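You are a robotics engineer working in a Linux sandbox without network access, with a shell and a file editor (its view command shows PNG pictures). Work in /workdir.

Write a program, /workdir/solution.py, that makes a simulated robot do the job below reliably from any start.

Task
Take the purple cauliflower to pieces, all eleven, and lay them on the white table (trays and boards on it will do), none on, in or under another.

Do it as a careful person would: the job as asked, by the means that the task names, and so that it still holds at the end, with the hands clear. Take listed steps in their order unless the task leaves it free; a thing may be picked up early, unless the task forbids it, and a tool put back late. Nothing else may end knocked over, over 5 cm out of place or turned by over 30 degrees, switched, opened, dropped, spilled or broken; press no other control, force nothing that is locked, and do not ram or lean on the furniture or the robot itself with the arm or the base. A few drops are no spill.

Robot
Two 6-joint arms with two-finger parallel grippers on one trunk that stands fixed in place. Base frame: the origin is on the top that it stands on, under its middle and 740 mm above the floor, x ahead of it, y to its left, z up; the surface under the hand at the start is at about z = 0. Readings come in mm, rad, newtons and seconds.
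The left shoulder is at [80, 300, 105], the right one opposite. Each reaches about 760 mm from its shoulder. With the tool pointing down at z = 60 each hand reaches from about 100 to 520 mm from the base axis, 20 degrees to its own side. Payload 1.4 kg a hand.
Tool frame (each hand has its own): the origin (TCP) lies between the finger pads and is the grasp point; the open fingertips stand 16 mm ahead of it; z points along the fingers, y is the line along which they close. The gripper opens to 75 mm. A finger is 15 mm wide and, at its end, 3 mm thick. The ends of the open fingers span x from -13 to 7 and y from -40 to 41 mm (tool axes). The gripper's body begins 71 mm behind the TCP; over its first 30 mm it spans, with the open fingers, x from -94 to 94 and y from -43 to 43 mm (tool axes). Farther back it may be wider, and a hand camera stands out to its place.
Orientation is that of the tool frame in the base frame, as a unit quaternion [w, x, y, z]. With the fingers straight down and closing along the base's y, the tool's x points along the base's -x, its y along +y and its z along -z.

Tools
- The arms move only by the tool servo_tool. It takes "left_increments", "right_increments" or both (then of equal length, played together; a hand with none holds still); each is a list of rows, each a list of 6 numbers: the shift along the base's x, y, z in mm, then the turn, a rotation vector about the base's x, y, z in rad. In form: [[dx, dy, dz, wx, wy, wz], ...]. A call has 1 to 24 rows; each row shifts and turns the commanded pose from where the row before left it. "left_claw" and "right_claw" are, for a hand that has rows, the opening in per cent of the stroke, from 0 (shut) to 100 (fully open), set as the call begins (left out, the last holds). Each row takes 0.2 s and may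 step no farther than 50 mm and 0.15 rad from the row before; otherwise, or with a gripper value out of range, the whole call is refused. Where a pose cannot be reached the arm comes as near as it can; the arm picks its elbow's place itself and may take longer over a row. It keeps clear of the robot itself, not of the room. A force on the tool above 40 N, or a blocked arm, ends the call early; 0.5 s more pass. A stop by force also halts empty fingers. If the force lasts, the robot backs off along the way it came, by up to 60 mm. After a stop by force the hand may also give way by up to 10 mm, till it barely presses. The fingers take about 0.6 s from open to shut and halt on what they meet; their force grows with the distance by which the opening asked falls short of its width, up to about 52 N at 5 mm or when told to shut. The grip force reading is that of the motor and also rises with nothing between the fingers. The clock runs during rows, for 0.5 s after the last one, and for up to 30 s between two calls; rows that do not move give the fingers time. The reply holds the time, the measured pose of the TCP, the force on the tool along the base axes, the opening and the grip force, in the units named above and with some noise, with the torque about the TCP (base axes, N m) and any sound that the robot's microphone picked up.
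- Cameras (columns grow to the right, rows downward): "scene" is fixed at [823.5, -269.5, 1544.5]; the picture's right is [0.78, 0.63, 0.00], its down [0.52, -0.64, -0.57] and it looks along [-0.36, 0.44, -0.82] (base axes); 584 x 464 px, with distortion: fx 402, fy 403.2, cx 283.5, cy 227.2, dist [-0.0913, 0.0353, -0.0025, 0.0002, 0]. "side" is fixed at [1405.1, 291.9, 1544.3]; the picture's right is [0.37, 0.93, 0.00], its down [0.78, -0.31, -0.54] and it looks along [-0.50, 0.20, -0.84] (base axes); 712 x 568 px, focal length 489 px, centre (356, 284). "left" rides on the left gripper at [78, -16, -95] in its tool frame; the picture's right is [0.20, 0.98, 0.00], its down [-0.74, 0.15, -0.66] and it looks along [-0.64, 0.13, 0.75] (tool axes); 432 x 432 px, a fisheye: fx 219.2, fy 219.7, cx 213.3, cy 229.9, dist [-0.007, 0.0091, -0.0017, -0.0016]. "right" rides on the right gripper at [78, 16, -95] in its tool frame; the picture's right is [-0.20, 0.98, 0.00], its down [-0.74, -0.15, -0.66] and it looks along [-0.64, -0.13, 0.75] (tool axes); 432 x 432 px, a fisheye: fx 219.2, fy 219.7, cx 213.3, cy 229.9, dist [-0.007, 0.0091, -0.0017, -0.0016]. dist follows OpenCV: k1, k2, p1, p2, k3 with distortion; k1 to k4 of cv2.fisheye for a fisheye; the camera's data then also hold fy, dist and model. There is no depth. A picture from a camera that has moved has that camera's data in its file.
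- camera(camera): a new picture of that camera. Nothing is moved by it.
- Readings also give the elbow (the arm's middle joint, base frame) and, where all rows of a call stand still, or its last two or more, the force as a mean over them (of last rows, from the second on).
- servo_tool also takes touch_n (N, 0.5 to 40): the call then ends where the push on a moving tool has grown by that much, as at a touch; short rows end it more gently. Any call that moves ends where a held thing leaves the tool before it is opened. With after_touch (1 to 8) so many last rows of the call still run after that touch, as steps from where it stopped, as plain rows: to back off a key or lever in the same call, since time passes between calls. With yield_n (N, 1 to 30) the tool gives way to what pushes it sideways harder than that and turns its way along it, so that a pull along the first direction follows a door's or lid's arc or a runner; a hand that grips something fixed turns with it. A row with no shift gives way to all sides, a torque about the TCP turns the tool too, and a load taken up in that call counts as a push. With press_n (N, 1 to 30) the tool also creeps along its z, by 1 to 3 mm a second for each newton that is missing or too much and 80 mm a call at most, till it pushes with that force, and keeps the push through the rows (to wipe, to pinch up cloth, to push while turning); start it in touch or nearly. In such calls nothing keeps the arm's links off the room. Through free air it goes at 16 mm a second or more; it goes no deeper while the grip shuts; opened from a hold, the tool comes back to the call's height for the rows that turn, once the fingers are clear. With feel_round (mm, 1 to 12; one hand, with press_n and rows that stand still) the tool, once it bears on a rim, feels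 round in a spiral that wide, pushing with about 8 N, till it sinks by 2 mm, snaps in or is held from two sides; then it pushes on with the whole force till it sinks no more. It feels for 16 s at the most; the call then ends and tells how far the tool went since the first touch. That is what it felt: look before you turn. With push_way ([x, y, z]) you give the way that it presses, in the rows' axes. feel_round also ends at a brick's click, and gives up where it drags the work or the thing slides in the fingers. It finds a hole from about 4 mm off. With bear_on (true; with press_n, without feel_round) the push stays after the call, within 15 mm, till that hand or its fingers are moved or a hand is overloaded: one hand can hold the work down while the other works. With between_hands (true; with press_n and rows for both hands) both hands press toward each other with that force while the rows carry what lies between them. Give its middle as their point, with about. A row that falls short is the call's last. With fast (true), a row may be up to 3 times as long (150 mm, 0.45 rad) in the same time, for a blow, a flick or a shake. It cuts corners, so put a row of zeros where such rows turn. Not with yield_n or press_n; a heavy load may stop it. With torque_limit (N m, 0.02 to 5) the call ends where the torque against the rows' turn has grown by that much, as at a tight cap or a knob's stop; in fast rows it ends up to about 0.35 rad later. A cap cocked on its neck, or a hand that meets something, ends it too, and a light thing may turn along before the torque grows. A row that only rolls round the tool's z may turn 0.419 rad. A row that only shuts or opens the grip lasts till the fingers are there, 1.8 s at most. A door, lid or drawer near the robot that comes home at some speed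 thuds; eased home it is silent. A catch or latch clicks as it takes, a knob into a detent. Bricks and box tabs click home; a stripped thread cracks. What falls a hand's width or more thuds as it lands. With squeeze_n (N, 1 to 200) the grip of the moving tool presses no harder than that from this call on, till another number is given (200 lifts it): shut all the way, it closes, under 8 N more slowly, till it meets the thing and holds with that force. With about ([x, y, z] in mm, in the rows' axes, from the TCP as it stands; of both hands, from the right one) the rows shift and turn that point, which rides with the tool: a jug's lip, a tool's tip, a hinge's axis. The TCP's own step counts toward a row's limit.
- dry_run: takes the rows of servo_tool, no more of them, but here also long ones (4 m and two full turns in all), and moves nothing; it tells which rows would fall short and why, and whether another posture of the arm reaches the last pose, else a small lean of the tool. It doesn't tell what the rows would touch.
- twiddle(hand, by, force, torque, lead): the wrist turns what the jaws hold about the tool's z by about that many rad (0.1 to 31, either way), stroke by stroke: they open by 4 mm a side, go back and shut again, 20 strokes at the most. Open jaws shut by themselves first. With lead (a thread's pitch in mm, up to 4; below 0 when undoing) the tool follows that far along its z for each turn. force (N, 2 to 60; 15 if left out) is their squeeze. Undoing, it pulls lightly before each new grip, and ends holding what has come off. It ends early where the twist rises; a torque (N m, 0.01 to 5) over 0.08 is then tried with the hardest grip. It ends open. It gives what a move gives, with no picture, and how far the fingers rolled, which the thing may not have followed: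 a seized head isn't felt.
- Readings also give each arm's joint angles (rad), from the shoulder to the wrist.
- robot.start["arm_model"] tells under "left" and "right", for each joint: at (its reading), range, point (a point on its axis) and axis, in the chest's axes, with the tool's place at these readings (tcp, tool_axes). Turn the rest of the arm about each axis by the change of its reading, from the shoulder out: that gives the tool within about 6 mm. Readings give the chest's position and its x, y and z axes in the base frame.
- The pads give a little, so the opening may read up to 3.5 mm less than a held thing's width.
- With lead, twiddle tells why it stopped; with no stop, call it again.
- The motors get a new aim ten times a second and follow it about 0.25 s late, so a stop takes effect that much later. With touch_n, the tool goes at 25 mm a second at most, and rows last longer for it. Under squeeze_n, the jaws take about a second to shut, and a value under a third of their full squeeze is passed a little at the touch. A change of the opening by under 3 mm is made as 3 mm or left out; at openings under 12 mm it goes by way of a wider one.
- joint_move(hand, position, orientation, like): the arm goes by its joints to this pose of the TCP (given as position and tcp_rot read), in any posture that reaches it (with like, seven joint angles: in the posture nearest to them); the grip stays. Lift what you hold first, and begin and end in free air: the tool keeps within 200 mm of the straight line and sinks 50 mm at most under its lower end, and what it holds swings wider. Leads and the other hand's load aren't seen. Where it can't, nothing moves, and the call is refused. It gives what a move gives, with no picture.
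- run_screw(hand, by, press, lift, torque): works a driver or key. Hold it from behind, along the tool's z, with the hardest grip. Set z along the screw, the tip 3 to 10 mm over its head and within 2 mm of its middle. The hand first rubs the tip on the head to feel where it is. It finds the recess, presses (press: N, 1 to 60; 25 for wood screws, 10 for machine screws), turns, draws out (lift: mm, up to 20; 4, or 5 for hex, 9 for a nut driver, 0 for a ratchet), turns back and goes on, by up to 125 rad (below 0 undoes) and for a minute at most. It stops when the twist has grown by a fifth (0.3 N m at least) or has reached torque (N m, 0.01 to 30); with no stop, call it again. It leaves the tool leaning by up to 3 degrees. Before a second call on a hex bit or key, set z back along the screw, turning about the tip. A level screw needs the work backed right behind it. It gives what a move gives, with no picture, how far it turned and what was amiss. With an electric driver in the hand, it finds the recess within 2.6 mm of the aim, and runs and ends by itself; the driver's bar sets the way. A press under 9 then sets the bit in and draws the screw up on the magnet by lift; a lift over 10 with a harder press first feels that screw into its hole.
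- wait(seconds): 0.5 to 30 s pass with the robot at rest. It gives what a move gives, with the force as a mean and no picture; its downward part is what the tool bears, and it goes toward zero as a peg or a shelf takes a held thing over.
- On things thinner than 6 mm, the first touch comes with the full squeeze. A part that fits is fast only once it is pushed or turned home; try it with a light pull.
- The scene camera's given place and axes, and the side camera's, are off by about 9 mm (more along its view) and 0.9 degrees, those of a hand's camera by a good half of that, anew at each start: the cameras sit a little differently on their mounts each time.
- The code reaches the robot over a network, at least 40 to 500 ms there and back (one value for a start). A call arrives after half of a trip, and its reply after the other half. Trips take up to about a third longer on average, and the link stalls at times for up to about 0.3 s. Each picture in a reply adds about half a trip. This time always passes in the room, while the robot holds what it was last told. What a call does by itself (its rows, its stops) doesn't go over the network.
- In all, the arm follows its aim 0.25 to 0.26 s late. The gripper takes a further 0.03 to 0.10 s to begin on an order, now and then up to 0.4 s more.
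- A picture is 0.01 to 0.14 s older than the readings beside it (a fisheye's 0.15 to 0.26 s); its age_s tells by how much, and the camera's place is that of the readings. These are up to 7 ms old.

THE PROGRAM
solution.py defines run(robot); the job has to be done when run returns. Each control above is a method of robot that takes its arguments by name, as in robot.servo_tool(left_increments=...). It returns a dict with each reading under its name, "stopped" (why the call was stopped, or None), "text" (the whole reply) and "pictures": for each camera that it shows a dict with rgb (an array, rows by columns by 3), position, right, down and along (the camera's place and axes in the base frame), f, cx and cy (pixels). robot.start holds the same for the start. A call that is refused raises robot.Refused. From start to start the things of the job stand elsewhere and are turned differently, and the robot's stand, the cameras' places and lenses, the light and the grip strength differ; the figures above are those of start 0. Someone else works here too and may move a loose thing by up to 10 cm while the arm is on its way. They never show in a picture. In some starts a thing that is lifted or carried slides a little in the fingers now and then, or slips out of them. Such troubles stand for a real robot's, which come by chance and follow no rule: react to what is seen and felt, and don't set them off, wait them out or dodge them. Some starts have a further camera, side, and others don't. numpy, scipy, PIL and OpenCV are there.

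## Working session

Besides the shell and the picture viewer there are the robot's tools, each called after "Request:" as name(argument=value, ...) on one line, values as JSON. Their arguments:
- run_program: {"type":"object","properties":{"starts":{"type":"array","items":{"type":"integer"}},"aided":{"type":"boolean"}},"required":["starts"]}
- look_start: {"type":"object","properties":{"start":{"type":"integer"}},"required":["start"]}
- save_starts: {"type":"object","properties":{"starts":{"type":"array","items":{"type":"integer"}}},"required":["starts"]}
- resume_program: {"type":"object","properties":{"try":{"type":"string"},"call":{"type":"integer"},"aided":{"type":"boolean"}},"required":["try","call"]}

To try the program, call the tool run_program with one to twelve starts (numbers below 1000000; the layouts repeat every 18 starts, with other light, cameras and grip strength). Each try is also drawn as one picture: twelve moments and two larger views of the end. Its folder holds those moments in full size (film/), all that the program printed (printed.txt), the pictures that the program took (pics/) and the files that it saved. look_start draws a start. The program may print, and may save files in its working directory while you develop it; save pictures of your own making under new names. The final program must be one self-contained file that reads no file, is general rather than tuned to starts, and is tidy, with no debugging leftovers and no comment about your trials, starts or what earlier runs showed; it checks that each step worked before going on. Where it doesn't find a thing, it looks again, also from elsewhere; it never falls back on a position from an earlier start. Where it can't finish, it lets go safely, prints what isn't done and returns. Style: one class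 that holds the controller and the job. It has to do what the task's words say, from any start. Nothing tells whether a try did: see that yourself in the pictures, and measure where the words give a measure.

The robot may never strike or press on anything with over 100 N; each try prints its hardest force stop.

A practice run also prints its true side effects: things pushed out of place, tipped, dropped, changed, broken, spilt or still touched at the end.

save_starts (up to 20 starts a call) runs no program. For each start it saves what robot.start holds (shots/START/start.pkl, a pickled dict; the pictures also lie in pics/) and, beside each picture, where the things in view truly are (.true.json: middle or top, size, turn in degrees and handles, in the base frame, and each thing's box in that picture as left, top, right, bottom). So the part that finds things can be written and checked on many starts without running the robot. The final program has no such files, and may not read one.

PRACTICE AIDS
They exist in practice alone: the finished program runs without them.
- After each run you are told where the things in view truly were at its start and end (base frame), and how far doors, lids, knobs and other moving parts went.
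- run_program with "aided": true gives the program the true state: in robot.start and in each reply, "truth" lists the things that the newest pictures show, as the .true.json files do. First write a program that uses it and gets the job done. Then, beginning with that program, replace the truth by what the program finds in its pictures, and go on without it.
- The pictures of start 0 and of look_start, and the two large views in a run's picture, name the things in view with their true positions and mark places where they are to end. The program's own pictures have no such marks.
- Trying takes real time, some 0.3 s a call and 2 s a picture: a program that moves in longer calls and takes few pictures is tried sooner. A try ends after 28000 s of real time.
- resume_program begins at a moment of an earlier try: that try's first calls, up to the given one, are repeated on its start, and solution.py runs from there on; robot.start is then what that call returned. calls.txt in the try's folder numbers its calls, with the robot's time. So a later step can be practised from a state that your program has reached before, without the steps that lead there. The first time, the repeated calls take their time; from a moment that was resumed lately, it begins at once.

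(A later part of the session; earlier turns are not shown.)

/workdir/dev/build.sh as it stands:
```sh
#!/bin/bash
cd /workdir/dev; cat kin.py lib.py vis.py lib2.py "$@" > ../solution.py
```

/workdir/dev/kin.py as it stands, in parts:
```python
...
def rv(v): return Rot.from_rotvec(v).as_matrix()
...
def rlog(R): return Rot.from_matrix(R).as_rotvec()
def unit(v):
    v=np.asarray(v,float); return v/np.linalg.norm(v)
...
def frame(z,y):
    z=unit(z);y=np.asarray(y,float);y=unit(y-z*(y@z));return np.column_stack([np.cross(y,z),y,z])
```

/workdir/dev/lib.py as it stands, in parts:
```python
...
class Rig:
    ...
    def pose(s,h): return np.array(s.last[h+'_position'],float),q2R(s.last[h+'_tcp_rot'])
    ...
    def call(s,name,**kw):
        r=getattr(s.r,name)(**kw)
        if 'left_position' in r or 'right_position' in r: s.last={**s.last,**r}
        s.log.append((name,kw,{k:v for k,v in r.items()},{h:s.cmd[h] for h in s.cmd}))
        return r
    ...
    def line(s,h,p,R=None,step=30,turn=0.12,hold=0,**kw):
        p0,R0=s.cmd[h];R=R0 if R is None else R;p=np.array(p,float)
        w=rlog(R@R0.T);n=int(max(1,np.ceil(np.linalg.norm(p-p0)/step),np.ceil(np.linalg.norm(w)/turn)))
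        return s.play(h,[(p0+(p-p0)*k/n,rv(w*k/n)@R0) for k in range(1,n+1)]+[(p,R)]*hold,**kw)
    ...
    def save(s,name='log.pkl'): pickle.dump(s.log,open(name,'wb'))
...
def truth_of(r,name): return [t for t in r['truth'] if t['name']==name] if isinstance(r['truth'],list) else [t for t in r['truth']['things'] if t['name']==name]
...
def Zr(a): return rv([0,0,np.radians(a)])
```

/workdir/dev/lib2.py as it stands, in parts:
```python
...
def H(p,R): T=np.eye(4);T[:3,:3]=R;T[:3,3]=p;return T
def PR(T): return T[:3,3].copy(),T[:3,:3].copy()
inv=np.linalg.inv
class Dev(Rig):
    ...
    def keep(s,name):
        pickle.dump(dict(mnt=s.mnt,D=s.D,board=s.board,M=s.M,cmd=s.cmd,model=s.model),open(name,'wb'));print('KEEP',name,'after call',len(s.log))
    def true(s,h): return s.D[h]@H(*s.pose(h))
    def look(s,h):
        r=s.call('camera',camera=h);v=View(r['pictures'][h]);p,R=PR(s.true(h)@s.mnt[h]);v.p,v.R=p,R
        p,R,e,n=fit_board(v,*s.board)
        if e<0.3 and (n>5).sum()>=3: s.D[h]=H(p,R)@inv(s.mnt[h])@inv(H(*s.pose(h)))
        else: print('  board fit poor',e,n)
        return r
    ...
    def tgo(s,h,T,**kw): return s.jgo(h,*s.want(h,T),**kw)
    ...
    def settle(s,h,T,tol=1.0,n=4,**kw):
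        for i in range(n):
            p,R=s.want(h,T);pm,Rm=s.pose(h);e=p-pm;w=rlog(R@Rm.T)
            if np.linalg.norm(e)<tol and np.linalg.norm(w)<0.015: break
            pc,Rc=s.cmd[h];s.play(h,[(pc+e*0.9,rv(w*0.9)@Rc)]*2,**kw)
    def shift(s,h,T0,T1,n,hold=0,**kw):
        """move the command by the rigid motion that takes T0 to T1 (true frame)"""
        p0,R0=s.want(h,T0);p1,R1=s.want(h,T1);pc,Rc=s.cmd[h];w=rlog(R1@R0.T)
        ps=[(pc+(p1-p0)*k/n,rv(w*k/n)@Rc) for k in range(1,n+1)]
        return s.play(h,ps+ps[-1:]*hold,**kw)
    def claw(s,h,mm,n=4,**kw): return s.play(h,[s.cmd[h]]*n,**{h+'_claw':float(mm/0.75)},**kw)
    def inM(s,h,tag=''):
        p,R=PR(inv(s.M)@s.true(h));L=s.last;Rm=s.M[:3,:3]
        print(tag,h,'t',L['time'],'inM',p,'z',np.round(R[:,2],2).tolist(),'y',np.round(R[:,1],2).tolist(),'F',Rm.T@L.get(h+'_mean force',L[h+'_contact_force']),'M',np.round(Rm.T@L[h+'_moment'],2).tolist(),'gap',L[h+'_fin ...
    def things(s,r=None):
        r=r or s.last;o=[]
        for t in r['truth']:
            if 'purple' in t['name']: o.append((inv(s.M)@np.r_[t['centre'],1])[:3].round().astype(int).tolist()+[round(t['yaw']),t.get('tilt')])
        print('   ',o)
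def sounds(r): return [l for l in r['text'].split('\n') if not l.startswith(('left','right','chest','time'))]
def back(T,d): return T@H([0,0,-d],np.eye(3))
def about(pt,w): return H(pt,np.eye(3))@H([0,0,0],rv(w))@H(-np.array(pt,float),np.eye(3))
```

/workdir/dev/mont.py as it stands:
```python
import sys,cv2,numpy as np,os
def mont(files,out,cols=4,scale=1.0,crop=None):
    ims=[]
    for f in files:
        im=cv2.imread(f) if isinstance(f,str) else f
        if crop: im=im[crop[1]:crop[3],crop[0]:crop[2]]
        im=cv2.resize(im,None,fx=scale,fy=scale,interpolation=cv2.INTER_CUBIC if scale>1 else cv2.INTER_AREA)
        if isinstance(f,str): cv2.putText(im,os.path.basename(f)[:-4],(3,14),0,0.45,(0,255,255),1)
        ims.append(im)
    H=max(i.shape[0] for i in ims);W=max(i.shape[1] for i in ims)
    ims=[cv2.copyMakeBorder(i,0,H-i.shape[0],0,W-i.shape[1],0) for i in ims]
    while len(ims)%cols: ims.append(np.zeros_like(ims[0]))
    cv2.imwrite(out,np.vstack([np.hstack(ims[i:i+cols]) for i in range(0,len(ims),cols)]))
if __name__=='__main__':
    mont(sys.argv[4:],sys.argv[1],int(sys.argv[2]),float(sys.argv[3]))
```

View /workdir/tmp/m.png

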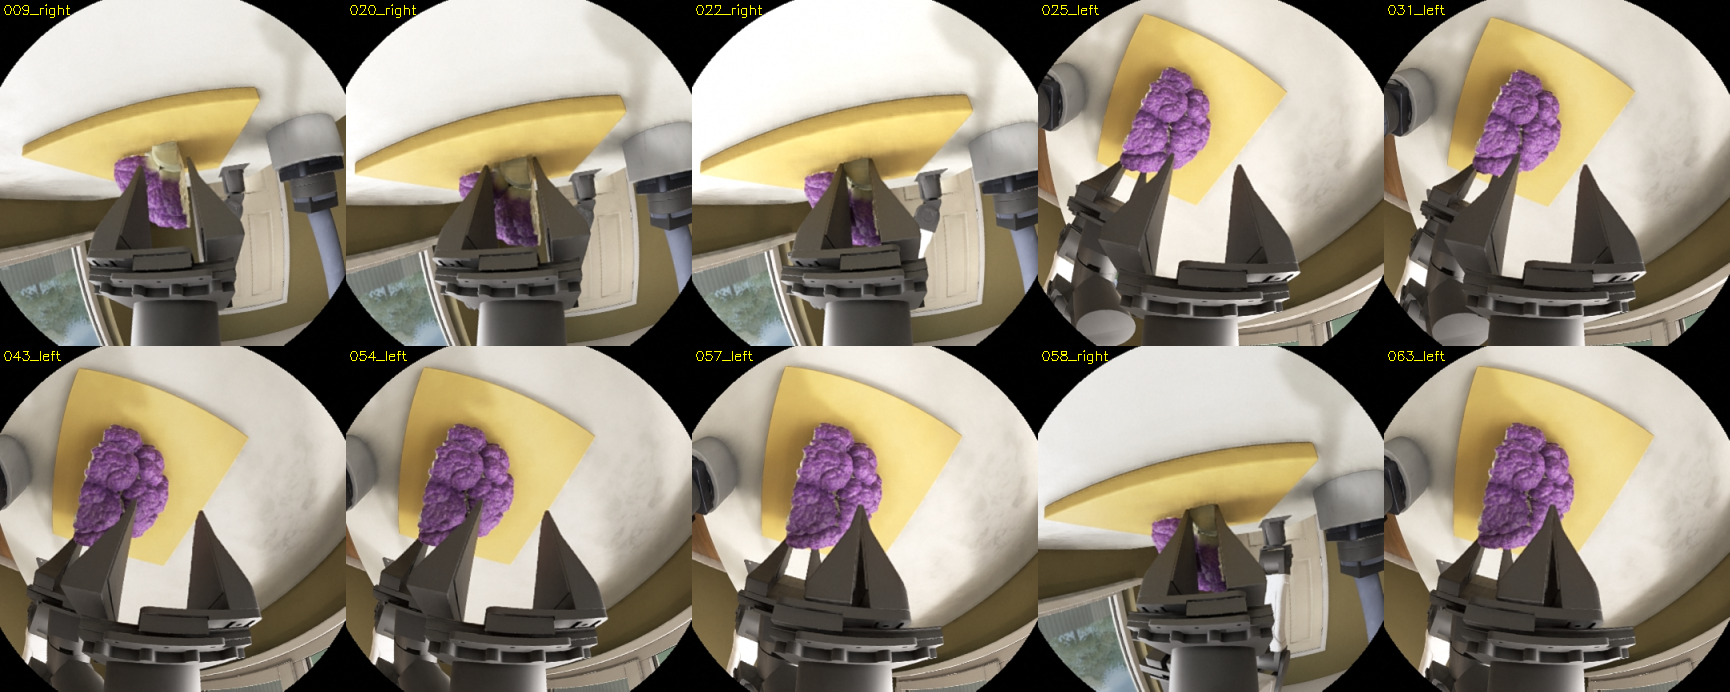

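```bash
cd /workdir/dev; cat >> lib2.py <<'EOF'
def Mtruth(r):
    c=truth_of(r,'purple cauliflower')[0];return H(c['centre'],Zr(c['yaw']))@H([0,19.5,-19.5],np.eye(3))
def approach(g,h,G,claw,d0=45,steps=3):
    g.tgo(h,back(G,d0),**{h+'_claw':claw/0.75});g.look(h);g.settle(h,back(G,d0),n=2)
    g.shift(h,back(G,d0),back(G,12),5,hold=2);g.look(h);g.settle(h,back(G,12));g.inM(h,'above')
    for k in range(steps):
        g.shift(h,back(G,4),G,1,hold=2);g.inM(h,'down')
EOF
cp s_hold.pkl s_hold7.pkl
cat > e5.py <<'EOF'
def run(robot):
    g=Dev(robot,'/workdir/dev/s_hold7.pkl');M=g.M=Mtruth(robot.start)
    h='left'
    G=M@H([66,-21,57],frame([-1,0,-1],[0,-1,0]))
    g.line(h,[330,200,150])
    approach(g,h,G,50,steps=4)
    g.look(h);g.inM(h);g.things()
    g.claw(h,0,8,squeeze_n=25);g.inM(h,'closed');g.look(h);g.things();g.look('right')
    g.keep('/workdir/dev/s_B.pkl')
    T=g.true(h);piv=(M@[32,-10,22,1])[:3]
    for k in range(10):
        T1=about(piv,M[:3,:3]@unit([1,0,-1])*np.radians(-4))@T
        r=g.shift(h,T,T1,2,hold=2);T=T1;g.inM(h,'bend %d'%k);g.inM('right','       ');print(sounds(r));(g.things() if k%3==2 else 0)
        if k%3==2: g.call('camera',camera='left')
    g.save();print('\n'*2500)
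EOF
./build.sh e5.py
```

```text
(no output)
```

Request:
resume_program(try="007_start4", call=18, aided=true)

```text
start 4: the program ran to its end; ended at 80 s after 32 calls; force stops 0; side effects: cf core is still touched; floret p2 is still touched; picture: runs/008_start4/film.png
truly, at the start (base frame, mm): white table top [345.0, -31.0, 0.0], turned 90.0 degrees; purple cauliflower middle [179.0, -9.0, 31.0], turned 85.0 degrees; purple floret middle [184.0, 53.0, 30.0], turned 85.0 degrees; purple floret middle [184.0, 41.0, 55.0], turned 85.0 degrees; purple floret middle [207.0, 39.0, 33.0], turned 85.0 degrees; purple floret middle [181.0, 16.0, 71.0], turned 85.0 degrees; purple floret middle [205.0, 17.0, 56.0], turned 85.0 degrees; purple floret middle [220.0, 12.0, 32.0], turned 85.0 degrees; purple floret middle [186.0, -12.0, 67.0], turned 85.0 degrees; purple floret middle [213.0, -13.0, 38.0], turned 85.0 degrees; purple floret middle [180.0, -29.0, 55.0], turned 85.0 degrees; purple floret middle [199.0, -30.0, 35.0], turned 85.0 degrees; yellow parts board middle [198.0, 10.0, 6.0], turned -95.0 degrees
truly, at the end (base frame, mm): white table top [345.0, -31.0, 0.0], turned 90.0 degrees; purple cauliflower middle [183.0, -2.0, 31.0], turned 87.0 degrees; purple floret middle [186.0, 59.0, 30.0], turned 87.0 degrees; purple floret middle [187.0, 48.0, 55.0], turned 87.0 degrees; purple floret middle [210.0, 46.0, 33.0], turned 87.0 degrees; purple floret middle [185.0, 22.0, 70.0], turned 87.0 degrees; purple floret middle [208.0, 25.0, 56.0], turned 87.0 degrees; purple floret middle [224.0, 20.0, 32.0], turned 87.0 degrees; purple floret middle [190.0, -5.0, 67.0], turned 87.0 degrees; purple floret middle [217.0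, -5.0, 38.0], turned 87.0 degrees; purple floret middle [185.0, -22.0, 54.0], turned 87.0 degrees; purple floret middle [204.0, -23.0, 35.0], turned 87.0 degrees; yellow parts board middle [198.0, 10.0, 6.0], turned -95.0 degrees
```

```bash
cd /workdir; grep -v '^$' runs/008_start4/printed.txt | grep -v '^\[\]' | cut -c1-170; python3 dev/mont.py tmp/m.png 4 0.8 $(ls runs/008_start4/pics/0*.png | grep -v 000_ | tail -8)
```

```text
above left t 46.3 inM [ 74.5 -21.4  63.9] z [-0.71, -0.0, -0.71] y [0.0, -1.0, -0.0] F [ 0.6 -0.5  0.8] M [0.01, 0.03, -0.04] gap 50.0 gf 0.0
down left t 47.8 inM [ 74.4 -20.3  61.8] z [-0.7, -0.0, -0.71] y [0.01, -1.0, -0.01] F [0.9 0.1 0.3] M [0.03, 0.01, -0.02] gap 50.0 gf 0.0
down left t 49.5 inM [ 72.1 -20.2  59. ] z [-0.7, 0.0, -0.72] y [0.01, -1.0, -0.01] F [ 0.6 -0.4  0.6] M [0.01, 0.01, -0.02] gap 50.0 gf 0.0
down left t 51.1 inM [ 68.9 -21.7  58.1] z [-0.7, 0.0, -0.71] y [0.01, -1.0, -0.01] F [ 0.9 -0.3  0.4] M [0.01, -0.04, -0.02] gap 50.0 gf 0.0
down left t 52.7 inM [ 67.6 -21.6  58. ] z [-0.7, -0.01, -0.72] y [0.02, -1.0, -0.01] F [3.1 0.8 3.5] M [-0.05, -0.03, 0.0] gap 50.0 gf 0.1
 left t 52.7 inM [ 67.9 -22.   57.9] z [-0.7, -0.01, -0.72] y [0.02, -1.0, -0.01] F [3.1 0.8 3.5] M [-0.05, -0.03, 0.0] gap 50.0 gf 0.1
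    [[1, -20, 20, 87, 1], [63, -20, 18, 87, 1], [52, -23, 44, 87, 1], [51, -45, 20, 87, 1], [26, -22, 59, 87, 1], [29, -45, 44, 87, 1], [26, -60, 20, 87, 1], [-2, -29, 55
closed left t 57.3 inM [ 67.4 -22.6  57.2] z [-0.69, -0.01, -0.72] y [0.02, -1.0, -0.0] F [3.7 0.8 4.3] M [-0.09, 0.02, -0.03] gap 30.6 gf 22.4
    [[1, -21, 20, 87, 1], [63, -21, 18, 87, 1], [51, -24, 43, 87, 1], [50, -46, 20, 87, 1], [25, -23, 59, 87, 1], [29, -46, 44, 87, 1], [25, -61, 20, 87, 1], [-1, -30, 55
KEEP /workdir/dev/s_B.pkl after call 19
bend 0 left t 60.6 inM [ 67.  -20.   57.4] z [-0.69, -0.07, -0.72] y [0.05, -1.0, 0.04] F [ 3.5 -1.3  5.3] M [0.04, 0.05, -0.22] gap 30.3 gf 20.1
        right t 60.6 inM [-50.6 -12.1  18. ] z [0.68, -0.04, -0.73] y [0.04, 1.0, -0.02] F [-2.9 -0.2  2.2] M [-0.14, -0.01, 0.1] gap 21.8 gf 21.2
bend 1 left t 62.4 inM [ 67.1 -17.6  58.4] z [-0.69, -0.14, -0.71] y [0.1, -0.99, 0.1] F [ 4.  -1.9  5.7] M [0.17, -0.05, -0.31] gap 29.9 gf 22.3
        right t 62.4 inM [-50.8 -12.2  18. ] z [0.68, -0.04, -0.73] y [0.04, 1.0, -0.02] F [-2.7 -0.3  1.6] M [-0.08, -0.04, 0.14] gap 21.8 gf 21.2
bend 2 left t 64.2 inM [ 67.4 -13.1  58.8] z [-0.68, -0.21, -0.7] y [0.15, -0.98, 0.14] F [ 3.2 -1.9  5.5] M [0.28, -0.08, -0.28] gap 29.9 gf 21.7
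        right t 64.2 inM [-50.8 -12.3  18. ] z [0.68, -0.04, -0.73] y [0.04, 1.0, -0.02] F [-3.1  0.4  3. ] M [-0.15, -0.03, 0.16] gap 21.8 gf 21.9
    [[1, -19, 18, 90, 1], [63, -16, 18, 90, 1], [52, -18, 43, 90, 1], [52, -41, 22, 90, 1], [26, -18, 59, 90, 1], [31, -42, 45, 90, 1], [28, -58, 20, 90, 1], [-1, -27, 55
bend 3 left t 66.7 inM [ 67.3 -10.6  59.5] z [-0.66, -0.28, -0.69] y [0.2, -0.96, 0.19] F [ 4.2 -1.4  6.1] M [0.35, -0.04, -0.37] gap 29.6 gf 21.1
        right t 66.7 inM [-50.8 -12.3  18. ] z [0.68, -0.04, -0.73] y [0.04, 1.0, -0.02] F [-3.3 -0.6  2.7] M [-0.13, -0.05, 0.18] gap 21.8 gf 21.9
bend 4 left t 68.5 inM [67.8 -9.1 60.8] z [-0.65, -0.36, -0.67] y [0.26, -0.93, 0.26] F [ 4.8 -0.8  7.3] M [0.26, -0.03, -0.2] gap 29.6 gf 20.9
        right t 68.5 inM [-50.8 -12.2  17.9] z [0.68, -0.04, -0.73] y [0.04, 1.0, -0.02] F [-3.3 -0.4  2.3] M [-0.08, -0.05, 0.12] gap 21.8 gf 21.0
bend 5 left t 70.2 inM [67.3 -6.6 60.7] z [-0.62, -0.43, -0.65] y [0.31, -0.9, 0.31] F [ 3.3 -1.2  5.4] M [0.11, -0.06, -0.21] gap 29.9 gf 22.0
        right t 70.2 inM [-50.8 -12.2  18. ] z [0.68, -0.04, -0.73] y [0.04, 1.0, -0.02] F [-3.7 -0.2  4.2] M [-0.04, -0.04, 0.18] gap 21.8 gf 20.6
    [[1, -19, 18, 91, 1], [63, -14, 18, 91, 1], [52, -17, 43, 91, 1], [53, -40, 20, 91, 1], [26, -17, 59, 91, 1], [31, -41, 44, 91, 1], [28, -57, 20, 91, 1], [-1, -27, 55
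bend 6 left t 72.7 inM [67.5 -4.6 61.4] z [-0.6, -0.51, -0.62] y [0.35, -0.86, 0.37] F [ 4.9 -0.6  6.5] M [0.2, -0.05, -0.29] gap 29.6 gf 21.7
        right t 72.7 inM [-50.8 -12.2  18. ] z [0.68, -0.04, -0.73] y [0.04, 1.0, -0.02] F [-4.  -0.5  3.3] M [-0.07, -0.05, 0.17] gap 21.8 gf 21.0
bend 7 left t 75.0 inM [67.7 -2.1 61.4] z [-0.57, -0.57, -0.59] y [0.41, -0.82, 0.41] F [ 3.8 -1.1  5.6] M [0.11, -0.07, -0.18] gap 29.2 gf 22.1
        right t 75.0 inM [-50.8 -12.2  18. ] z [0.68, -0.04, -0.73] y [0.04, 1.0, -0.02] F [-3.8 -0.2  3.5] M [-0.06, 0.03, 0.15] gap 21.8 gf 21.1
bend 8 left t 77.3 inM [68.7 -0.2 62.3] z [-0.53, -0.65, -0.55] y [0.47, -0.76, 0.44] F [5.7 1.9 7.4] M [0.05, 0.07, 0.06] gap 21.1 gf 20.1
        right t 77.3 inM [-51.1 -12.4  17.9] z [0.68, -0.05, -0.73] y [0.05, 1.0, -0.01] F [-2.9  0.1  3.7] M [-0.14, 0.0, -0.15] gap 21.8 gf 21.3
    [[0, -21, 18, 88, 0], [62, -21, 18, 88, 0], [50, -23, 43, 87, 0], [50, -46, 20, 88, 0], [25, -22, 58, 88, 0], [28, -46, 44, 88, 0], [24, -61, 20, 88, 0], [-2, -30, 55
bend 9 left t 79.9 inM [68.6  1.6 62.2] z [-0.5, -0.7, -0.51] y [0.51, -0.71, 0.49] F [6.9 2.1 8.4] M [0.01, 0.06, 0.08] gap 19.4 gf 21.1
        right t 79.9 inM [-51.1 -12.6  17.8] z [0.68, -0.05, -0.73] y [0.06, 1.0, -0.02] F [-3.8  0.   4.1] M [-0.16, -0.04, -0.14] gap 21.8 gf 21.1
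```

View /workdir/tmp/m.png

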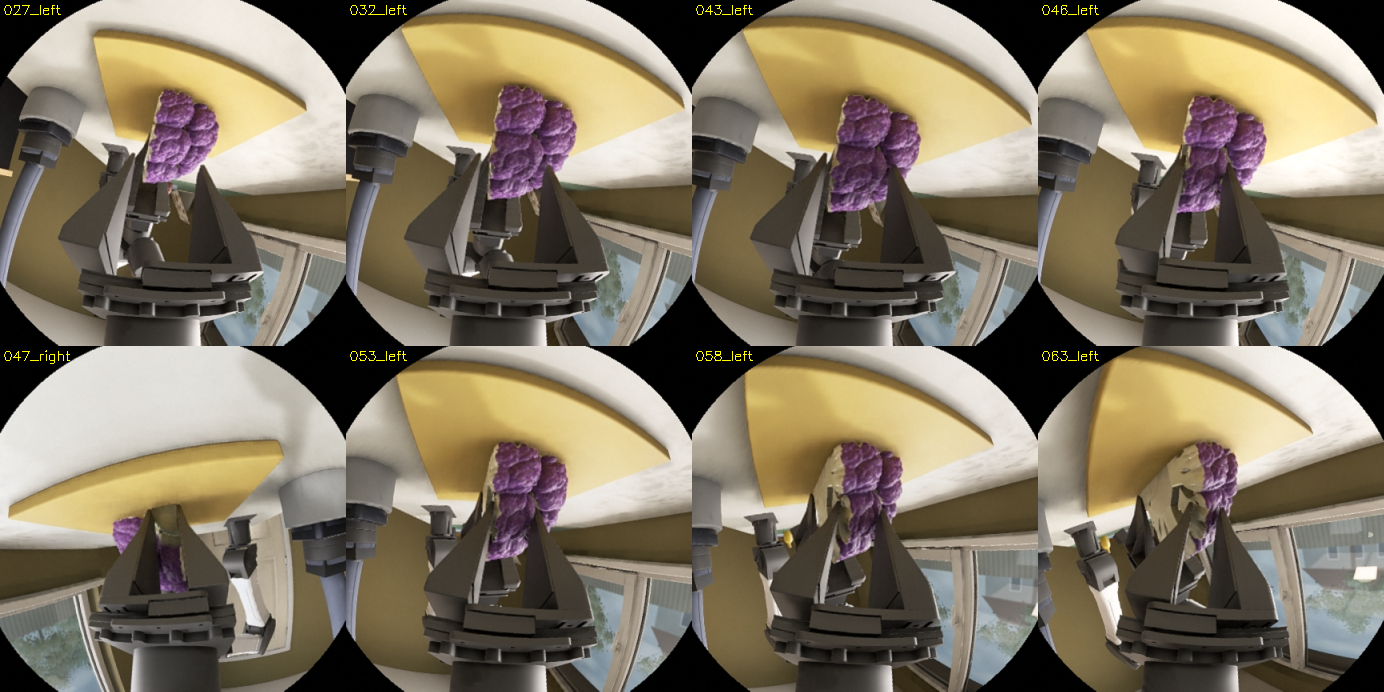

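```bash
cd /workdir/dev; sed -n '34,39p' ../runs/008_start4/calls.txt; cp s_B.pkl s_B8.pkl; cat >> lib2.py <<'EOF'
def brief(g,tag,r,hs=('left','right')):
    o=[tag]
    for h in hs:
        p,R=PR(inv(g.M)@g.true(h));L=g.last;Rm=g.M[:3,:3].T
        o.append('%s p%s F%s M%s g%.1f/%.0f'%(h[0],p.round(1),(Rm@L.get(h+'_mean force',L[h+'_contact_force'])).round(0),np.round(Rm@L[h+'_moment'],2).tolist(),L[h+'_finger_gap'],L[h+'_gripper_force']))
    print(' | '.join(o),' '.join(sounds(r)))
def moved(g,r=None):
    r=r or g.last;M=Mtruth(r);o=[]
    NOM=dict(A=(62,-19,18),B=(51,-21,43),C=(50,-44,21),D=(25,-20,59),E=(28.5,-44,44),F=(24.5,-59,20),G=(-2,-27,55),H=(-1,-54,26),I=(-19.5,-23,43),J=(-19,-42,23))
    c=truth_of(r,'purple cauliflower')[0];k=[]
    for t in truth_of(r,'purple floret'):
        p=(inv(M)@np.r_[t['centre'],1])[:3];n=min(NOM,key=lambda n:np.linalg.norm(p-NOM[n]))
        if np.linalg.norm(p-NOM[n])>3 or abs(t['yaw']-c['yaw'])>2.5 or abs(t['tilt']-c['tilt'])>2.5: o.append((n,p.round().tolist(),t['yaw'],t['tilt']))
        else: k.append(n)
    print('   core',(inv(g.M)@np.r_[c['centre'],1])[:3].round(),c['yaw'],c['tilt'],''.join(k),o)
EOF
cat > e6.py <<'EOF'
def run(robot):
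    g=Dev(robot,'/workdir/dev/s_B8.pkl');M=g.M
    h='left'
    g.claw('right',0,4,squeeze_n=200);r=g.claw(h,0,4,squeeze_n=200);brief(g,'hard',r)
    T=g.true(h)
    for k in range(10):
        T1=back(T,3)
        r=g.shift(h,T,T1,2,hold=2);T=T1;brief(g,'pull %d'%k,r)
        if k%3==2: moved(g,g.call('camera',camera='left'))
    print('\n'*2500)
EOF
./build.sh e6.py
```

```text
34 53.2 s camera
35 57.3 s servo_tool
36 57.8 s camera
37 58.5 s camera
38 60.6 s servo_tool
39 62.4 s servo_tool
```

Request:
resume_program(try="008_start4", call=37, aided=true)

```text
start 4: the program ran to its end; ended at 83 s after 15 calls; force stops 0; side effects: floret p2 broken; cf core is still touched; floret p2 is still touched; picture: runs/009_start4/film.png
truly, at the start (base frame, mm): white table top [345.0, -31.0, 0.0], turned 90.0 degrees; purple cauliflower middle [179.0, -9.0, 31.0], turned 85.0 degrees; purple floret middle [184.0, 53.0, 30.0], turned 85.0 degrees; purple floret middle [184.0, 41.0, 55.0], turned 85.0 degrees; purple floret middle [207.0, 39.0, 33.0], turned 85.0 degrees; purple floret middle [181.0, 16.0, 71.0], turned 85.0 degrees; purple floret middle [205.0, 17.0, 56.0], turned 85.0 degrees; purple floret middle [220.0, 12.0, 32.0], turned 85.0 degrees; purple floret middle [186.0, -12.0, 67.0], turned 85.0 degrees; purple floret middle [213.0, -13.0, 38.0], turned 85.0 degrees; purple floret middle [180.0, -29.0, 55.0], turned 85.0 degrees; purple floret middle [199.0, -30.0, 35.0], turned 85.0 degrees; yellow parts board middle [198.0, 10.0, 6.0], turned -95.0 degrees
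truly, at the end (base frame, mm): white table top [345.0, -31.0, 0.0], turned 90.0 degrees; purple cauliflower middle [183.0, 11.0, 40.0], turned 88.0 degrees; purple floret middle [185.0, 73.0, 39.0], turned 88.0 degrees; purple floret middle [188.0, 61.0, 64.0], turned 88.0 degrees; purple floret middle [210.0, 60.0, 40.0], turned 88.0 degrees; purple floret middle [187.0, 35.0, 79.0], turned 88.0 degrees; purple floret middle [210.0, 38.0, 63.0], turned 88.0 degrees; purple floret middle [224.0, 34.0, 38.0], turned 88.0 degrees; purple floret middle [193.0, 8.0, 75.0], turned 88.0 degrees; purple floret middle [218.0, 8.0, 44.0], turned 88.0 degrees; purple floret middle [188.0, -9.0, 63.0], turned 88.0 degrees; purple floret middle [205.0, -9.0, 41.0], turned 88.0 degrees; yellow parts board middle [198.0, 10.0, 6.0], turned -95.0 degrees
```

```bash
cd /workdir; cat > dev/pr.sh <<'EOF'
#!/bin/bash
d=$(ls -d /workdir/runs/* | sort | tail -1); [ -n "$1" ] && d=$(ls -d /workdir/runs/$1*); echo $d; grep -v '^$' $d/printed.txt | cut -c1-${2:-230}
EOF
chmod +x dev/pr.sh; dev/pr.sh
```

```text
/workdir/runs/009_start4
hard | l p[ 66.8 -23.9  57.8] F[5. 2. 7.] M[-0.43, -0.14, -0.15] g21.4/51 | r p[-50.1 -11.9  18.4] F[-3. -0.  4.] M[0.02, -0.09, -0.03] g20.4/53 
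pull 0 | l p[ 67. -25.  58.] F[3. 2. 5.] M[-0.49, -0.14, -0.18] g21.4/51 | r p[-50.2 -12.1  18.5] F[-3. -1.  3.] M[0.12, -0.01, -0.06] g20.4/53 
pull 1 | l p[ 67.2 -25.5  58.3] F[2. 1. 4.] M[-0.47, -0.11, -0.15] g21.4/51 | r p[-50.2 -12.4  18.8] F[-3. -1.  3.] M[0.06, -0.08, -0.04] g20.4/53 
pull 2 | l p[ 67.7 -25.8  58.5] F[-0.  1.  1.] M[-0.43, -0.09, -0.01] g21.4/50 | r p[-50.1 -12.4  18.9] F[-2. -1.  2.] M[0.13, 0.01, -0.04] g20.4/53 
   core [  1. -22.  20.] 86.0 2 ABCDEFGHIJ []
pull 3 | l p[ 68.2 -26.3  59.1] F[-2.  1. -1.] M[-0.35, -0.11, 0.01] g21.1/50 | r p[-49.5 -12.6  19.1] F[ 0. -0.  1.] M[0.18, 0.05, -0.07] g20.4/53 
pull 4 | l p[ 69.9 -26.6  59.9] F[-3.  1. -2.] M[-0.3, -0.06, 0.05] g21.1/50 | r p[-48.4 -13.2  20.2] F[ 1. -0.  0.] M[0.25, 0.12, -0.14] g20.4/52 
pull 5 | l p[ 71.9 -25.4  60.9] F[-4.  0. -2.] M[-0.18, 0.04, 0.18] g21.1/50 | r p[-46.4 -12.4  21.5] F[ 2. -0. -1.] M[0.19, 0.12, -0.18] g20.1/52 
   core [  5. -22.  22.] 87.0 4 ABCDEFGHIJ []
pull 6 | l p[ 73.9 -24.7  62. ] F[-4.  0. -3.] M[-0.2, 0.01, 0.28] g21.1/50 | r p[-44.8 -12.2  22.5] F[ 2.  0. -0.] M[0.15, 0.16, -0.14] g20.1/53 
pull 7 | l p[ 75.7 -25.1  62.9] F[-4.  1. -3.] M[-0.26, -0.03, 0.18] g21.1/49 | r p[-43.3 -12.7  23.4] F[ 3.  0. -0.] M[0.27, 0.18, -0.16] g20.1/52 
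pull 8 | l p[ 77.7 -24.7  64.6] F[-4.  0. -4.] M[-0.21, 0.04, 0.19] g21.1/50 | r p[-41.6 -12.4  24.5] F[ 3.  0. -0.] M[0.23, 0.04, -0.17] g20.1/51 
   core [ 11. -22.  26.] 88.0 4 ABCDEFGHIJ []
pull 9 | l p[ 80.  -24.9  66.4] F[-4.  1. -4.] M[-0.21, 0.02, 0.23] g21.1/50 | r p[-39.7 -12.8  26. ] F[ 3. -0. -0.] M[0.23, 0.08, -0.19] g20.1/51 
```

```bash
cd /workdir/dev; cat >> lib2.py <<'EOF'
def both(g,moves,n=2,hold=2,**kw):
    """moves: {hand: (dp, dw)} in base axes, added to the command"""
    a={}
    for h,(dp,dw) in moves.items():
        a[h+'_increments']=[[float(x) for x in np.r_[dp,dw]/n]]*n+[[0.]*6]*hold
        g.cmd[h]=(g.cmd[h][0]+dp,rv(dw)@g.cmd[h][1])
    return g.call('servo_tool',**a,**kw)
Z3=np.zeros(3)
EOF
cat > e6.py <<'EOF'
def run(robot):
    g=Dev(robot,'/workdir/dev/s_B8.pkl');M=g.M
    h='left'
    r=g.claw('right',0,4,squeeze_n=200);brief(g,'hard',r)
    u=-g.true(h)[:3,2]
    for k in range(12):
        r=both(g,{'left':(u*6,Z3),'right':(-u*4,Z3)});brief(g,'pull %d'%k,r)
        if k%3==2: moved(g,g.call('camera',camera='left'))
        if r['stopped'] or r['left_finger_gap']<8: break
    moved(g,g.call('camera',camera='left'))
    print('\n'*2500)
EOF
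./build.sh e6.py
```

```text
(no output)
```

Request:
resume_program(try="008_start4", call=37, aided=true)

```text
start 4: the program ran to its end; ended at 86 s after 18 calls; force stops 0; side effects: cf core is still touched; floret p2 is still touched; picture: runs/010_start4/film.png
truly, at the start (base frame, mm): white table top [345.0, -31.0, 0.0], turned 90.0 degrees; purple cauliflower middle [179.0, -9.0, 31.0], turned 85.0 degrees; purple floret middle [184.0, 53.0, 30.0], turned 85.0 degrees; purple floret middle [184.0, 41.0, 55.0], turned 85.0 degrees; purple floret middle [207.0, 39.0, 33.0], turned 85.0 degrees; purple floret middle [181.0, 16.0, 71.0], turned 85.0 degrees; purple floret middle [205.0, 17.0, 56.0], turned 85.0 degrees; purple floret middle [220.0, 12.0, 32.0], turned 85.0 degrees; purple floret middle [186.0, -12.0, 67.0], turned 85.0 degrees; purple floret middle [213.0, -13.0, 38.0], turned 85.0 degrees; purple floret middle [180.0, -29.0, 55.0], turned 85.0 degrees; purple floret middle [199.0, -30.0, 35.0], turned 85.0 degrees; yellow parts board middle [198.0, 10.0, 6.0], turned -95.0 degrees
truly, at the end (base frame, mm): white table top [345.0, -31.0, 0.0], turned 90.0 degrees; purple cauliflower middle [197.0, 29.0, 68.0], turned 89.0 degrees; purple floret middle [198.0, 91.0, 72.0], turned 89.0 degrees; purple floret middle [199.0, 78.0, 96.0], turned 89.0 degrees; purple floret middle [222.0, 78.0, 75.0], turned 89.0 degrees; purple floret middle [197.0, 51.0, 109.0], turned 89.0 degrees; purple floret middle [221.0, 55.0, 96.0], turned 89.0 degrees; purple floret middle [237.0, 53.0, 73.0], turned 89.0 degrees; purple floret middle [203.0, 24.0, 104.0], turned 89.0 degrees; purple floret middle [231.0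, 27.0, 76.0], turned 89.0 degrees; purple floret middle [199.0, 8.0, 89.0], turned 89.0 degrees; purple floret middle [219.0, 9.0, 70.0], turned 89.0 degrees; yellow parts board middle [198.0, 10.0, 6.0], turned -95.0 degrees
```

```bash
cd /workdir; dev/pr.sh
```

```text
/workdir/runs/010_start4
hard | l p[ 67. -23.  57.] F[4. 1. 5.] M[-0.11, 0.01, -0.03] g30.6/22 | r p[-50.3 -12.1  18.2] F[-3.  0.  3.] M[-0.02, -0.02, -0.05] g20.4/53 
pull 0 | l p[ 67.9 -24.1  57.3] F[2. 1. 3.] M[-0.07, 0.01, 0.08] g30.6/22 | r p[-50.5 -12.8  18.5] F[-2.  0.  4.] M[0.02, 0.06, -0.15] g20.4/53 
pull 1 | l p[ 69.5 -25.4  58.1] F[-2.  0. -1.] M[-0.16, -0.08, 0.2] g30.6/22 | r p[-49.1 -14.   17.8] F[0. 0. 4.] M[0.08, 0.22, -0.19] g20.4/53 
pull 2 | l p[ 73.1 -26.1  59.5] F[-5. -0. -3.] M[-0.15, -0.05, 0.3] g30.3/21 | r p[-46.3 -15.   18.7] F[4. 0. 0.] M[0.11, 0.19, -0.24] g20.4/52 
   core [  6. -23.  20.] 87.0 2 ABCDEFGHIJ []
pull 3 | l p[ 77.7 -26.5  61.6] F[-5.  0. -4.] M[-0.19, -0.09, 0.4] g30.3/21 | r p[-42.2 -16.2  20.2] F[6. 0. 1.] M[0.21, 0.13, -0.29] g20.4/53 
pull 4 | l p[ 80.4 -28.   65.8] F[-6.  0. -5.] M[-0.16, -0.03, 0.39] g30.3/22 | r p[-39.6 -18.2  22.1] F[7. 0. 1.] M[0.18, 0.1, -0.28] g20.4/52 
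pull 5 | l p[ 82.6 -28.5  70.7] F[-7. -0. -5.] M[-0.22, -0.04, 0.41] g30.3/21 | r p[-37.6 -19.1  24.3] F[8. 0. 1.] M[0.19, 0.13, -0.3] g20.4/52 
   core [ 16. -27.  30.] 88.0 4 CFGHIJ [('A', [61.0, -19.0, 22.0], 88.0, 4), ('B', [49.0, -22.0, 46.0], 88.0, 4), ('D', [22.0, -21.0, 60.0], 88.0, 4), ('E', [26.0, -45.0, 46.0], 88.0, 4)]
pull 6 | l p[ 86.3 -29.3  76.1] F[-8. -0. -6.] M[-0.25, -0.05, 0.43] g30.3/22 | r p[-34.2 -20.7  28. ] F[9. 0. 2.] M[0.24, 0.1, -0.3] g20.4/52 
pull 7 | l p[ 88.4 -30.   80.5] F[-9. -0. -7.] M[-0.29, -0.07, 0.45] g30.6/22 | r p[-32.4 -22.3  30.9] F[10.  0.  3.] M[0.27, 0.08, -0.34] g20.1/52 
pull 8 | l p[ 91.7 -30.9  84.6] F[-10.  -0.  -7.] M[-0.35, -0.07, 0.5] g30.6/23 | r p[-30.  -24.1  33.4] F[10.  1.  3.] M[0.26, 0.05, -0.33] g20.1/52 
   core [ 25. -30.  42.] 88.0 5 FGHIJ [('A', [62.0, -19.0, 24.0], 88.0, 5), ('B', [49.0, -21.0, 48.0], 88.0, 5), ('C', [50.0, -44.0, 26.0], 88.0, 5), ('D', [22.0, -20.0, 60.0], 88.0, 5), ('E', [27.0, -44.0, 46.0], 88.0, 5)]
pull 9 | l p[ 94.4 -32.2  90. ] F[-10.  -0.  -8.] M[-0.37, -0.12, 0.48] g30.6/24 | r p[-28.1 -26.   37. ] F[11.  0.  4.] M[0.29, 0.05, -0.36] g20.1/52 
pull 10 | l p[ 96.9 -32.5  94.7] F[-12.  -0.  -8.] M[-0.39, -0.09, 0.47] g30.6/24 | r p[-26.4 -27.1  40. ] F[12.  1.  4.] M[0.36, 0.07, -0.35] g20.1/52 
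pull 11 | l p[100.3 -33.7  98. ] F[-12.  -1.  -9.] M[-0.43, -0.05, 0.44] g30.9/24 | r p[-24.6 -29.5  43.7] F[13.  1.  5.] M[0.36, -0.05, -0.34] g20.1/51 
   core [ 32. -35.  56.] 89.0 6 HJ [('A', [62.0, -19.0, 24.0], 89.0, 6), ('B', [49.0, -21.0, 48.0], 89.0, 6), ('C', [49.0, -44.0, 26.0], 89.0, 6), ('D', [21.0, -19.0, 60.0], 89.0, 6), ('E', [26.0, -43.0, 48.0], 89.0, 6), ('F', [25
   core [ 32. -35.  56.] 89.0 6 HJ [('A', [62.0, -19.0, 24.0], 89.0, 6), ('B', [49.0, -21.0, 48.0], 89.0, 6), ('C', [49.0, -44.0, 26.0], 89.0, 6), ('D', [22.0, -19.0, 60.0], 89.0, 6), ('E', [26.0, -43.0, 48.0], 89.0, 6), ('F', [25
```

```bash
cd /workdir/dev; python3 - <<'EOF'
s=open('lib2.py').read()
s=s.replace("""    r=r or g.last;M=Mtruth(r);o=[]
""","""    r=r or g.last;o=[]
    c=truth_of(r,'purple cauliflower')
    fl=truth_of(r,'purple floret')
    ref=c[0] if c else fl[0]
    odd=[(np.round((inv(g.M)@np.r_[t['centre'],1])[:3]).astype(int).tolist(),t['yaw'],t['tilt']) for t in fl if abs(t['yaw']-ref['yaw'])>1.5 or abs(t['tilt']-ref['tilt'])>1.5]
    print('   core' if c else '   fl0',(inv(g.M)@np.r_[ref['centre'],1])[:3].round(),ref['yaw'],ref['tilt'],len(fl),'odd:',odd);return
""")
open('lib2.py','w').write(s)
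EOF
cat > e6.py <<'EOF'
def run(robot):
    g=Dev(robot,'/workdir/dev/s_B8.pkl');M=g.M
    h='left'
    r=g.claw('right',0,4,squeeze_n=200)
    u=-g.true(h)[:3,2]
    r=both(g,{'left':(u*60,Z3),'right':(-u*60,Z3)},n=12);brief(g,'pull',r)
    for k in range(14):
        p=g.pose(h)[0]
        r=both(g,{'left':(u*7,Z3),'right':(-u*7,Z3)});brief(g,'pull %d'%k,r)
        if r['stopped'] or r['left_finger_gap']<8 or np.linalg.norm(g.pose(h)[0]-p)>25: break
    moved(g,g.call('camera',camera='left'));g.call('camera',camera='right');g.call('camera',camera='scene')
    print('\n'*2500)
EOF
./build.sh e6.py
```

```text
(no output)
```

Request:
resume_program(try="008_start4", call=37, aided=true)

```text
start 4: the program ran to its end; ended at 74 s after 9 calls; force stops 1, the hardest at 60 N; side effects: none; picture: runs/011_start4/film.png
truly, at the start (base frame, mm): white table top [345.0, -31.0, 0.0], turned 90.0 degrees; purple cauliflower middle [179.0, -9.0, 31.0], turned 85.0 degrees; purple floret middle [184.0, 53.0, 30.0], turned 85.0 degrees; purple floret middle [184.0, 41.0, 55.0], turned 85.0 degrees; purple floret middle [207.0, 39.0, 33.0], turned 85.0 degrees; purple floret middle [181.0, 16.0, 71.0], turned 85.0 degrees; purple floret middle [205.0, 17.0, 56.0], turned 85.0 degrees; purple floret middle [220.0, 12.0, 32.0], turned 85.0 degrees; purple floret middle [186.0, -12.0, 67.0], turned 85.0 degrees; purple floret middle [213.0, -13.0, 38.0], turned 85.0 degrees; purple floret middle [180.0, -29.0, 55.0], turned 85.0 degrees; purple floret middle [199.0, -30.0, 35.0], turned 85.0 degrees; yellow parts board middle [198.0, 10.0, 6.0], turned -95.0 degrees
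truly, at the end (base frame, mm): white table top [345.0, -31.0, 0.0], turned 90.0 degrees; purple cauliflower middle [231.0, 35.0, 32.0], turned 110.0 degrees; purple floret middle [211.0, 94.0, 30.0], turned 110.0 degrees; purple floret middle [216.0, 84.0, 55.0], turned 110.0 degrees; purple floret middle [238.0, 91.0, 33.0], turned 110.0 degrees; purple floret middle [224.0, 59.0, 71.0], turned 110.0 degrees; purple floret middle [245.0, 70.0, 56.0], turned 110.0 degrees; purple floret middle [261.0, 72.0, 32.0], turned 110.0 degrees; purple floret middle [239.0, 36.0, 67.0], turned 110.0 degrees; purple floret middle [264.0, 46.0, 38.0], turned 110.0 degrees; purple floret middle [241.0, 18.0, 55.0], turned 110.0 degrees; purple floret middle [259.0, 25.0, 35.0], turned 110.0 degrees; yellow parts board middle [198.0, 10.0, 6.0], turned -95.0 degrees
```

```bash
cd /workdir; dev/pr.sh; cd dev; cat > e6.py <<'EOF'
def run(robot):
    g=Dev(robot,'/workdir/dev/s_B8.pkl');M=g.M
    h='left'
    r=g.claw('right',0,4,squeeze_n=200)
    u=-g.true(h)[:3,2]
    r=both(g,{'left':(u*8,Z3)});brief(g,'pull',r);R0=g.pose(h)[1]
    for k in range(14):
        r=both(g,{'left':(Z3,u*0.08)});brief(g,'twist %d %.0f'%(k,np.degrees(rlog(g.pose(h)[1]@R0.T)@u)),r)
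        if k%3==2: moved(g,g.call('camera',camera='left'))
        if r['stopped'] or r['left_finger_gap']<8: break
    moved(g,g.call('camera',camera='left'))
    print('\n'*2500)
EOF
./build.sh e6.py
```

```text
/workdir/runs/011_start4
pull | l p[ 92.1 -33.2  88.7] F[-12.  -1.  -9.] M[-0.36, -0.01, 0.44] g30.9/24 | r p[-32.4 -30.7  33.7] F[13.  1.  5.] M[0.35, -0.09, -0.31] g20.1/52 
pull 0 | l p[ 94.8 -34.3  93. ] F[-14.  -1. -11.] M[-0.43, -0.05, 0.48] g30.9/25 | r p[-30.8 -32.8  36.8] F[14.  1.  6.] M[0.39, -0.16, -0.32] g20.1/51 
pull 1 | l p[ 97.5 -36.2  97.8] F[-15.  -1. -11.] M[-0.5, 0.0, 0.46] g30.9/26 | r p[-29.3 -36.1  40.5] F[15.  2.  7.] M[0.4, -0.15, -0.32] g20.1/52 
pull 2 | l p[100.7 -37.5 103.4] F[-17.  -2. -12.] M[-0.47, -0.06, 0.51] g31.3/26 | r p[-28.5 -38.2  43.2] F[17.  2.  8.] M[0.43, -0.2, -0.3] g20.1/52 
pull 3 | l p[116.5 -29.1 110.5] F[-15.  -2. -11.] M[0.05, -0.06, 0.0] g16.3/0 | r p[-40.  -42.3  33. ] F[17.  2. 10.] M[0.12, 1.03, -0.21] g0.0/0 stops so far: 1, the hardest at 60 N stopped in row 4 (right hand): the force on the
   core [ 40. -68.  20.] 110.0 0 10 odd: []
```

Request:
resume_program(try="008_start4", call=37, aided=true)

```text
start 4: the program ran to its end; ended at 91 s after 21 calls; force stops 0; side effects: cf core is still touched; floret p1 is still touched; floret p2 is still touched; picture: runs/012_start4/film.png
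truly, at the start (base frame, mm): white table top [345.0, -31.0, 0.0], turned 90.0 degrees; purple cauliflower middle [179.0, -9.0, 31.0], turned 85.0 degrees; purple floret middle [184.0, 53.0, 30.0], turned 85.0 degrees; purple floret middle [184.0, 41.0, 55.0], turned 85.0 degrees; purple floret middle [207.0, 39.0, 33.0], turned 85.0 degrees; purple floret middle [181.0, 16.0, 71.0], turned 85.0 degrees; purple floret middle [205.0, 17.0, 56.0], turned 85.0 degrees; purple floret middle [220.0, 12.0, 32.0], turned 85.0 degrees; purple floret middle [186.0, -12.0, 67.0], turned 85.0 degrees; purple floret middle [213.0, -13.0, 38.0], turned 85.0 degrees; purple floret middle [180.0, -29.0, 55.0], turned 85.0 degrees; purple floret middle [199.0, -30.0, 35.0], turned 85.0 degrees; yellow parts board middle [198.0, 10.0, 6.0], turned -95.0 degrees
truly, at the end (base frame, mm): white table top [345.0, -31.0, 0.0], turned 90.0 degrees; purple cauliflower middle [188.0, -2.0, 37.0], turned 97.0 degrees; purple floret middle [181.0, 59.0, 42.0], turned 97.0 degrees; purple floret middle [189.0, 49.0, 69.0], turned 94.0 degrees; purple floret middle [207.0, 50.0, 42.0], turned 97.0 degrees; purple floret middle [190.0, 18.0, 78.0], turned 97.0 degrees; purple floret middle [212.0, 26.0, 62.0], turned 97.0 degrees; purple floret middle [224.0, 27.0, 37.0], turned 97.0 degrees; purple floret middle [200.0, -7.0, 71.0], turned 97.0 degrees; purple floret middle [223.0, 0.0, 40.0], turned 97.0 degrees; purple floret middle [196.0, -24.0, 57.0], turned 97.0 degrees; purple floret middle [212.0, -19.0, 36.0], turned 97.0 degrees; yellow parts board middle [199.0, 11.0, 6.0], turned -95.0 degrees
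```

```bash
cd /workdir; dev/pr.sh
```

```text
/workdir/runs/012_start4
pull | l p[ 68.  -24.3  57.4] F[0. 0. 2.] M[-0.08, -0.03, 0.07] g30.6/22 | r p[-50.3 -12.   18.3] F[-2.  0.  3.] M[-0.02, 0.03, -0.1] g20.4/53 
twist 0 1 | l p[ 68.4 -24.5  57.6] F[0. 1. 1.] M[-0.47, -0.02, -0.12] g30.6/22 | r p[-50.  -12.1  18.6] F[-2. -1.  3.] M[0.18, -0.1, -0.12] g20.4/52 
twist 1 5 | l p[ 69.4 -24.7  58. ] F[1. 1. 0.] M[-0.51, -0.06, -0.16] g30.6/23 | r p[-49.1 -12.5  19.3] F[-2. -0.  2.] M[0.12, -0.09, -0.04] g20.1/52 
twist 2 9 | l p[ 70.5 -24.6  57.5] F[2. 3. 1.] M[-0.6, -0.01, -0.2] g30.9/23 | r p[-49.  -12.7  19.5] F[-2. -1.  2.] M[0.21, -0.1, -0.03] g20.1/52 
   core [  2. -22.  20.] 87.0 3 10 odd: []
twist 3 14 | l p[ 70.8 -24.3  57.4] F[2. 3. 2.] M[-0.65, -0.02, -0.2] g31.3/25 | r p[-49.  -12.9  19.7] F[-2. -1.  2.] M[0.19, -0.09, -0.07] g20.1/52 
twist 4 18 | l p[ 71.  -24.1  57.1] F[4. 4. 3.] M[-0.76, -0.03, -0.23] g31.3/28 | r p[-48.9 -13.4  19.7] F[-3. -1.  4.] M[0.25, -0.09, -0.02] g20.1/51 
twist 5 22 | l p[ 71.5 -22.8  56.6] F[4. 3. 2.] M[-0.78, -0.0, -0.32] g31.6/28 | r p[-49.  -13.6  19.8] F[-4. -1.  4.] M[0.24, -0.05, 0.0] g20.1/51 
   core [  2. -23.  22.] 88.0 4 10 odd: []
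twist 6 27 | l p[ 71.8 -21.7  56.4] F[4. 4. 3.] M[-0.71, 0.04, -0.39] g32.0/26 | r p[-49.  -13.9  19.8] F[-4. -2.  4.] M[0.24, -0.07, 0.07] g20.1/52 
twist 7 29 | l p[ 71.7 -22.3  57.2] F[4. 5. 3.] M[-1.07, -0.1, -0.59] g32.3/27 | r p[-49.  -14.4  20.6] F[-6. -2.  7.] M[0.32, -0.05, 0.03] g20.1/52 
twist 8 31 | l p[ 71.3 -23.   58.7] F[5. 6. 5.] M[-1.38, -0.35, -0.68] g32.6/30 | r p[-49.7 -15.5  22.4] F[-8. -2.  9.] M[0.53, 0.02, 0.0] g20.1/50 
   core [  2. -25.  24.] 90.0 7 10 odd: []
twist 9 41 | l p[ 70. -23.  60.] F[3. 3. 3.] M[-0.49, 0.1, -0.3] g32.3/20 | r p[-50.3 -18.1  21.9] F[-6. -1.  5.] M[0.0, -0.04, -0.01] g19.4/46 heard: pop
twist 10 44 | l p[ 69.4 -22.8  61.2] F[4. 3. 4.] M[-0.72, 0.09, -0.42] g32.0/23 | r p[-50.7 -18.6  21.7] F[-7. -1.  8.] M[-0.0, -0.11, 0.06] g19.0/45 
twist 11 48 | l p[ 68.7 -22.4  63. ] F[5. 4. 5.] M[-0.75, 0.15, -0.48] g32.0/24 | r p[-51.6 -19.4  21.7] F[-9. -1.  8.] M[0.05, -0.12, 0.03] g18.4/61 
   core [  0. -26.  22.] 94.0 7 10 odd: [([51, -27, 53], 93.0, 27)]
twist 12 52 | l p[ 68.2 -22.6  64.9] F[5. 3. 5.] M[-0.8, 0.12, -0.56] g32.3/24 | r p[-51.8 -19.9  21.6] F[-10.  -1.   9.] M[-0.01, -0.13, 0.08] g18.0/59 
twist 13 56 | l p[ 67.6 -23.1  66.8] F[6. 4. 6.] M[-0.88, 0.09, -0.61] g32.3/25 | r p[-52.2 -20.6  22.1] F[-10.  -2.  10.] M[-0.03, -0.19, 0.17] g18.0/58 
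   core [  0. -27.  24.] 96.0 9 10 odd: [([51, -26, 57], 94.0, 36)]
```

```bash
cd /workdir; python3 - <<'EOF'
import sys,glob;sys.path.insert(0,'dev')
from mont import *
f=sorted(glob.glob('runs/012_start4/pics/*left.png'))[-5:]
mont(f[0:1]+f[2:],'tmp/m.png',4,2.2,crop=(100,70,300,300))
EOF
```

```text
(no output)
```

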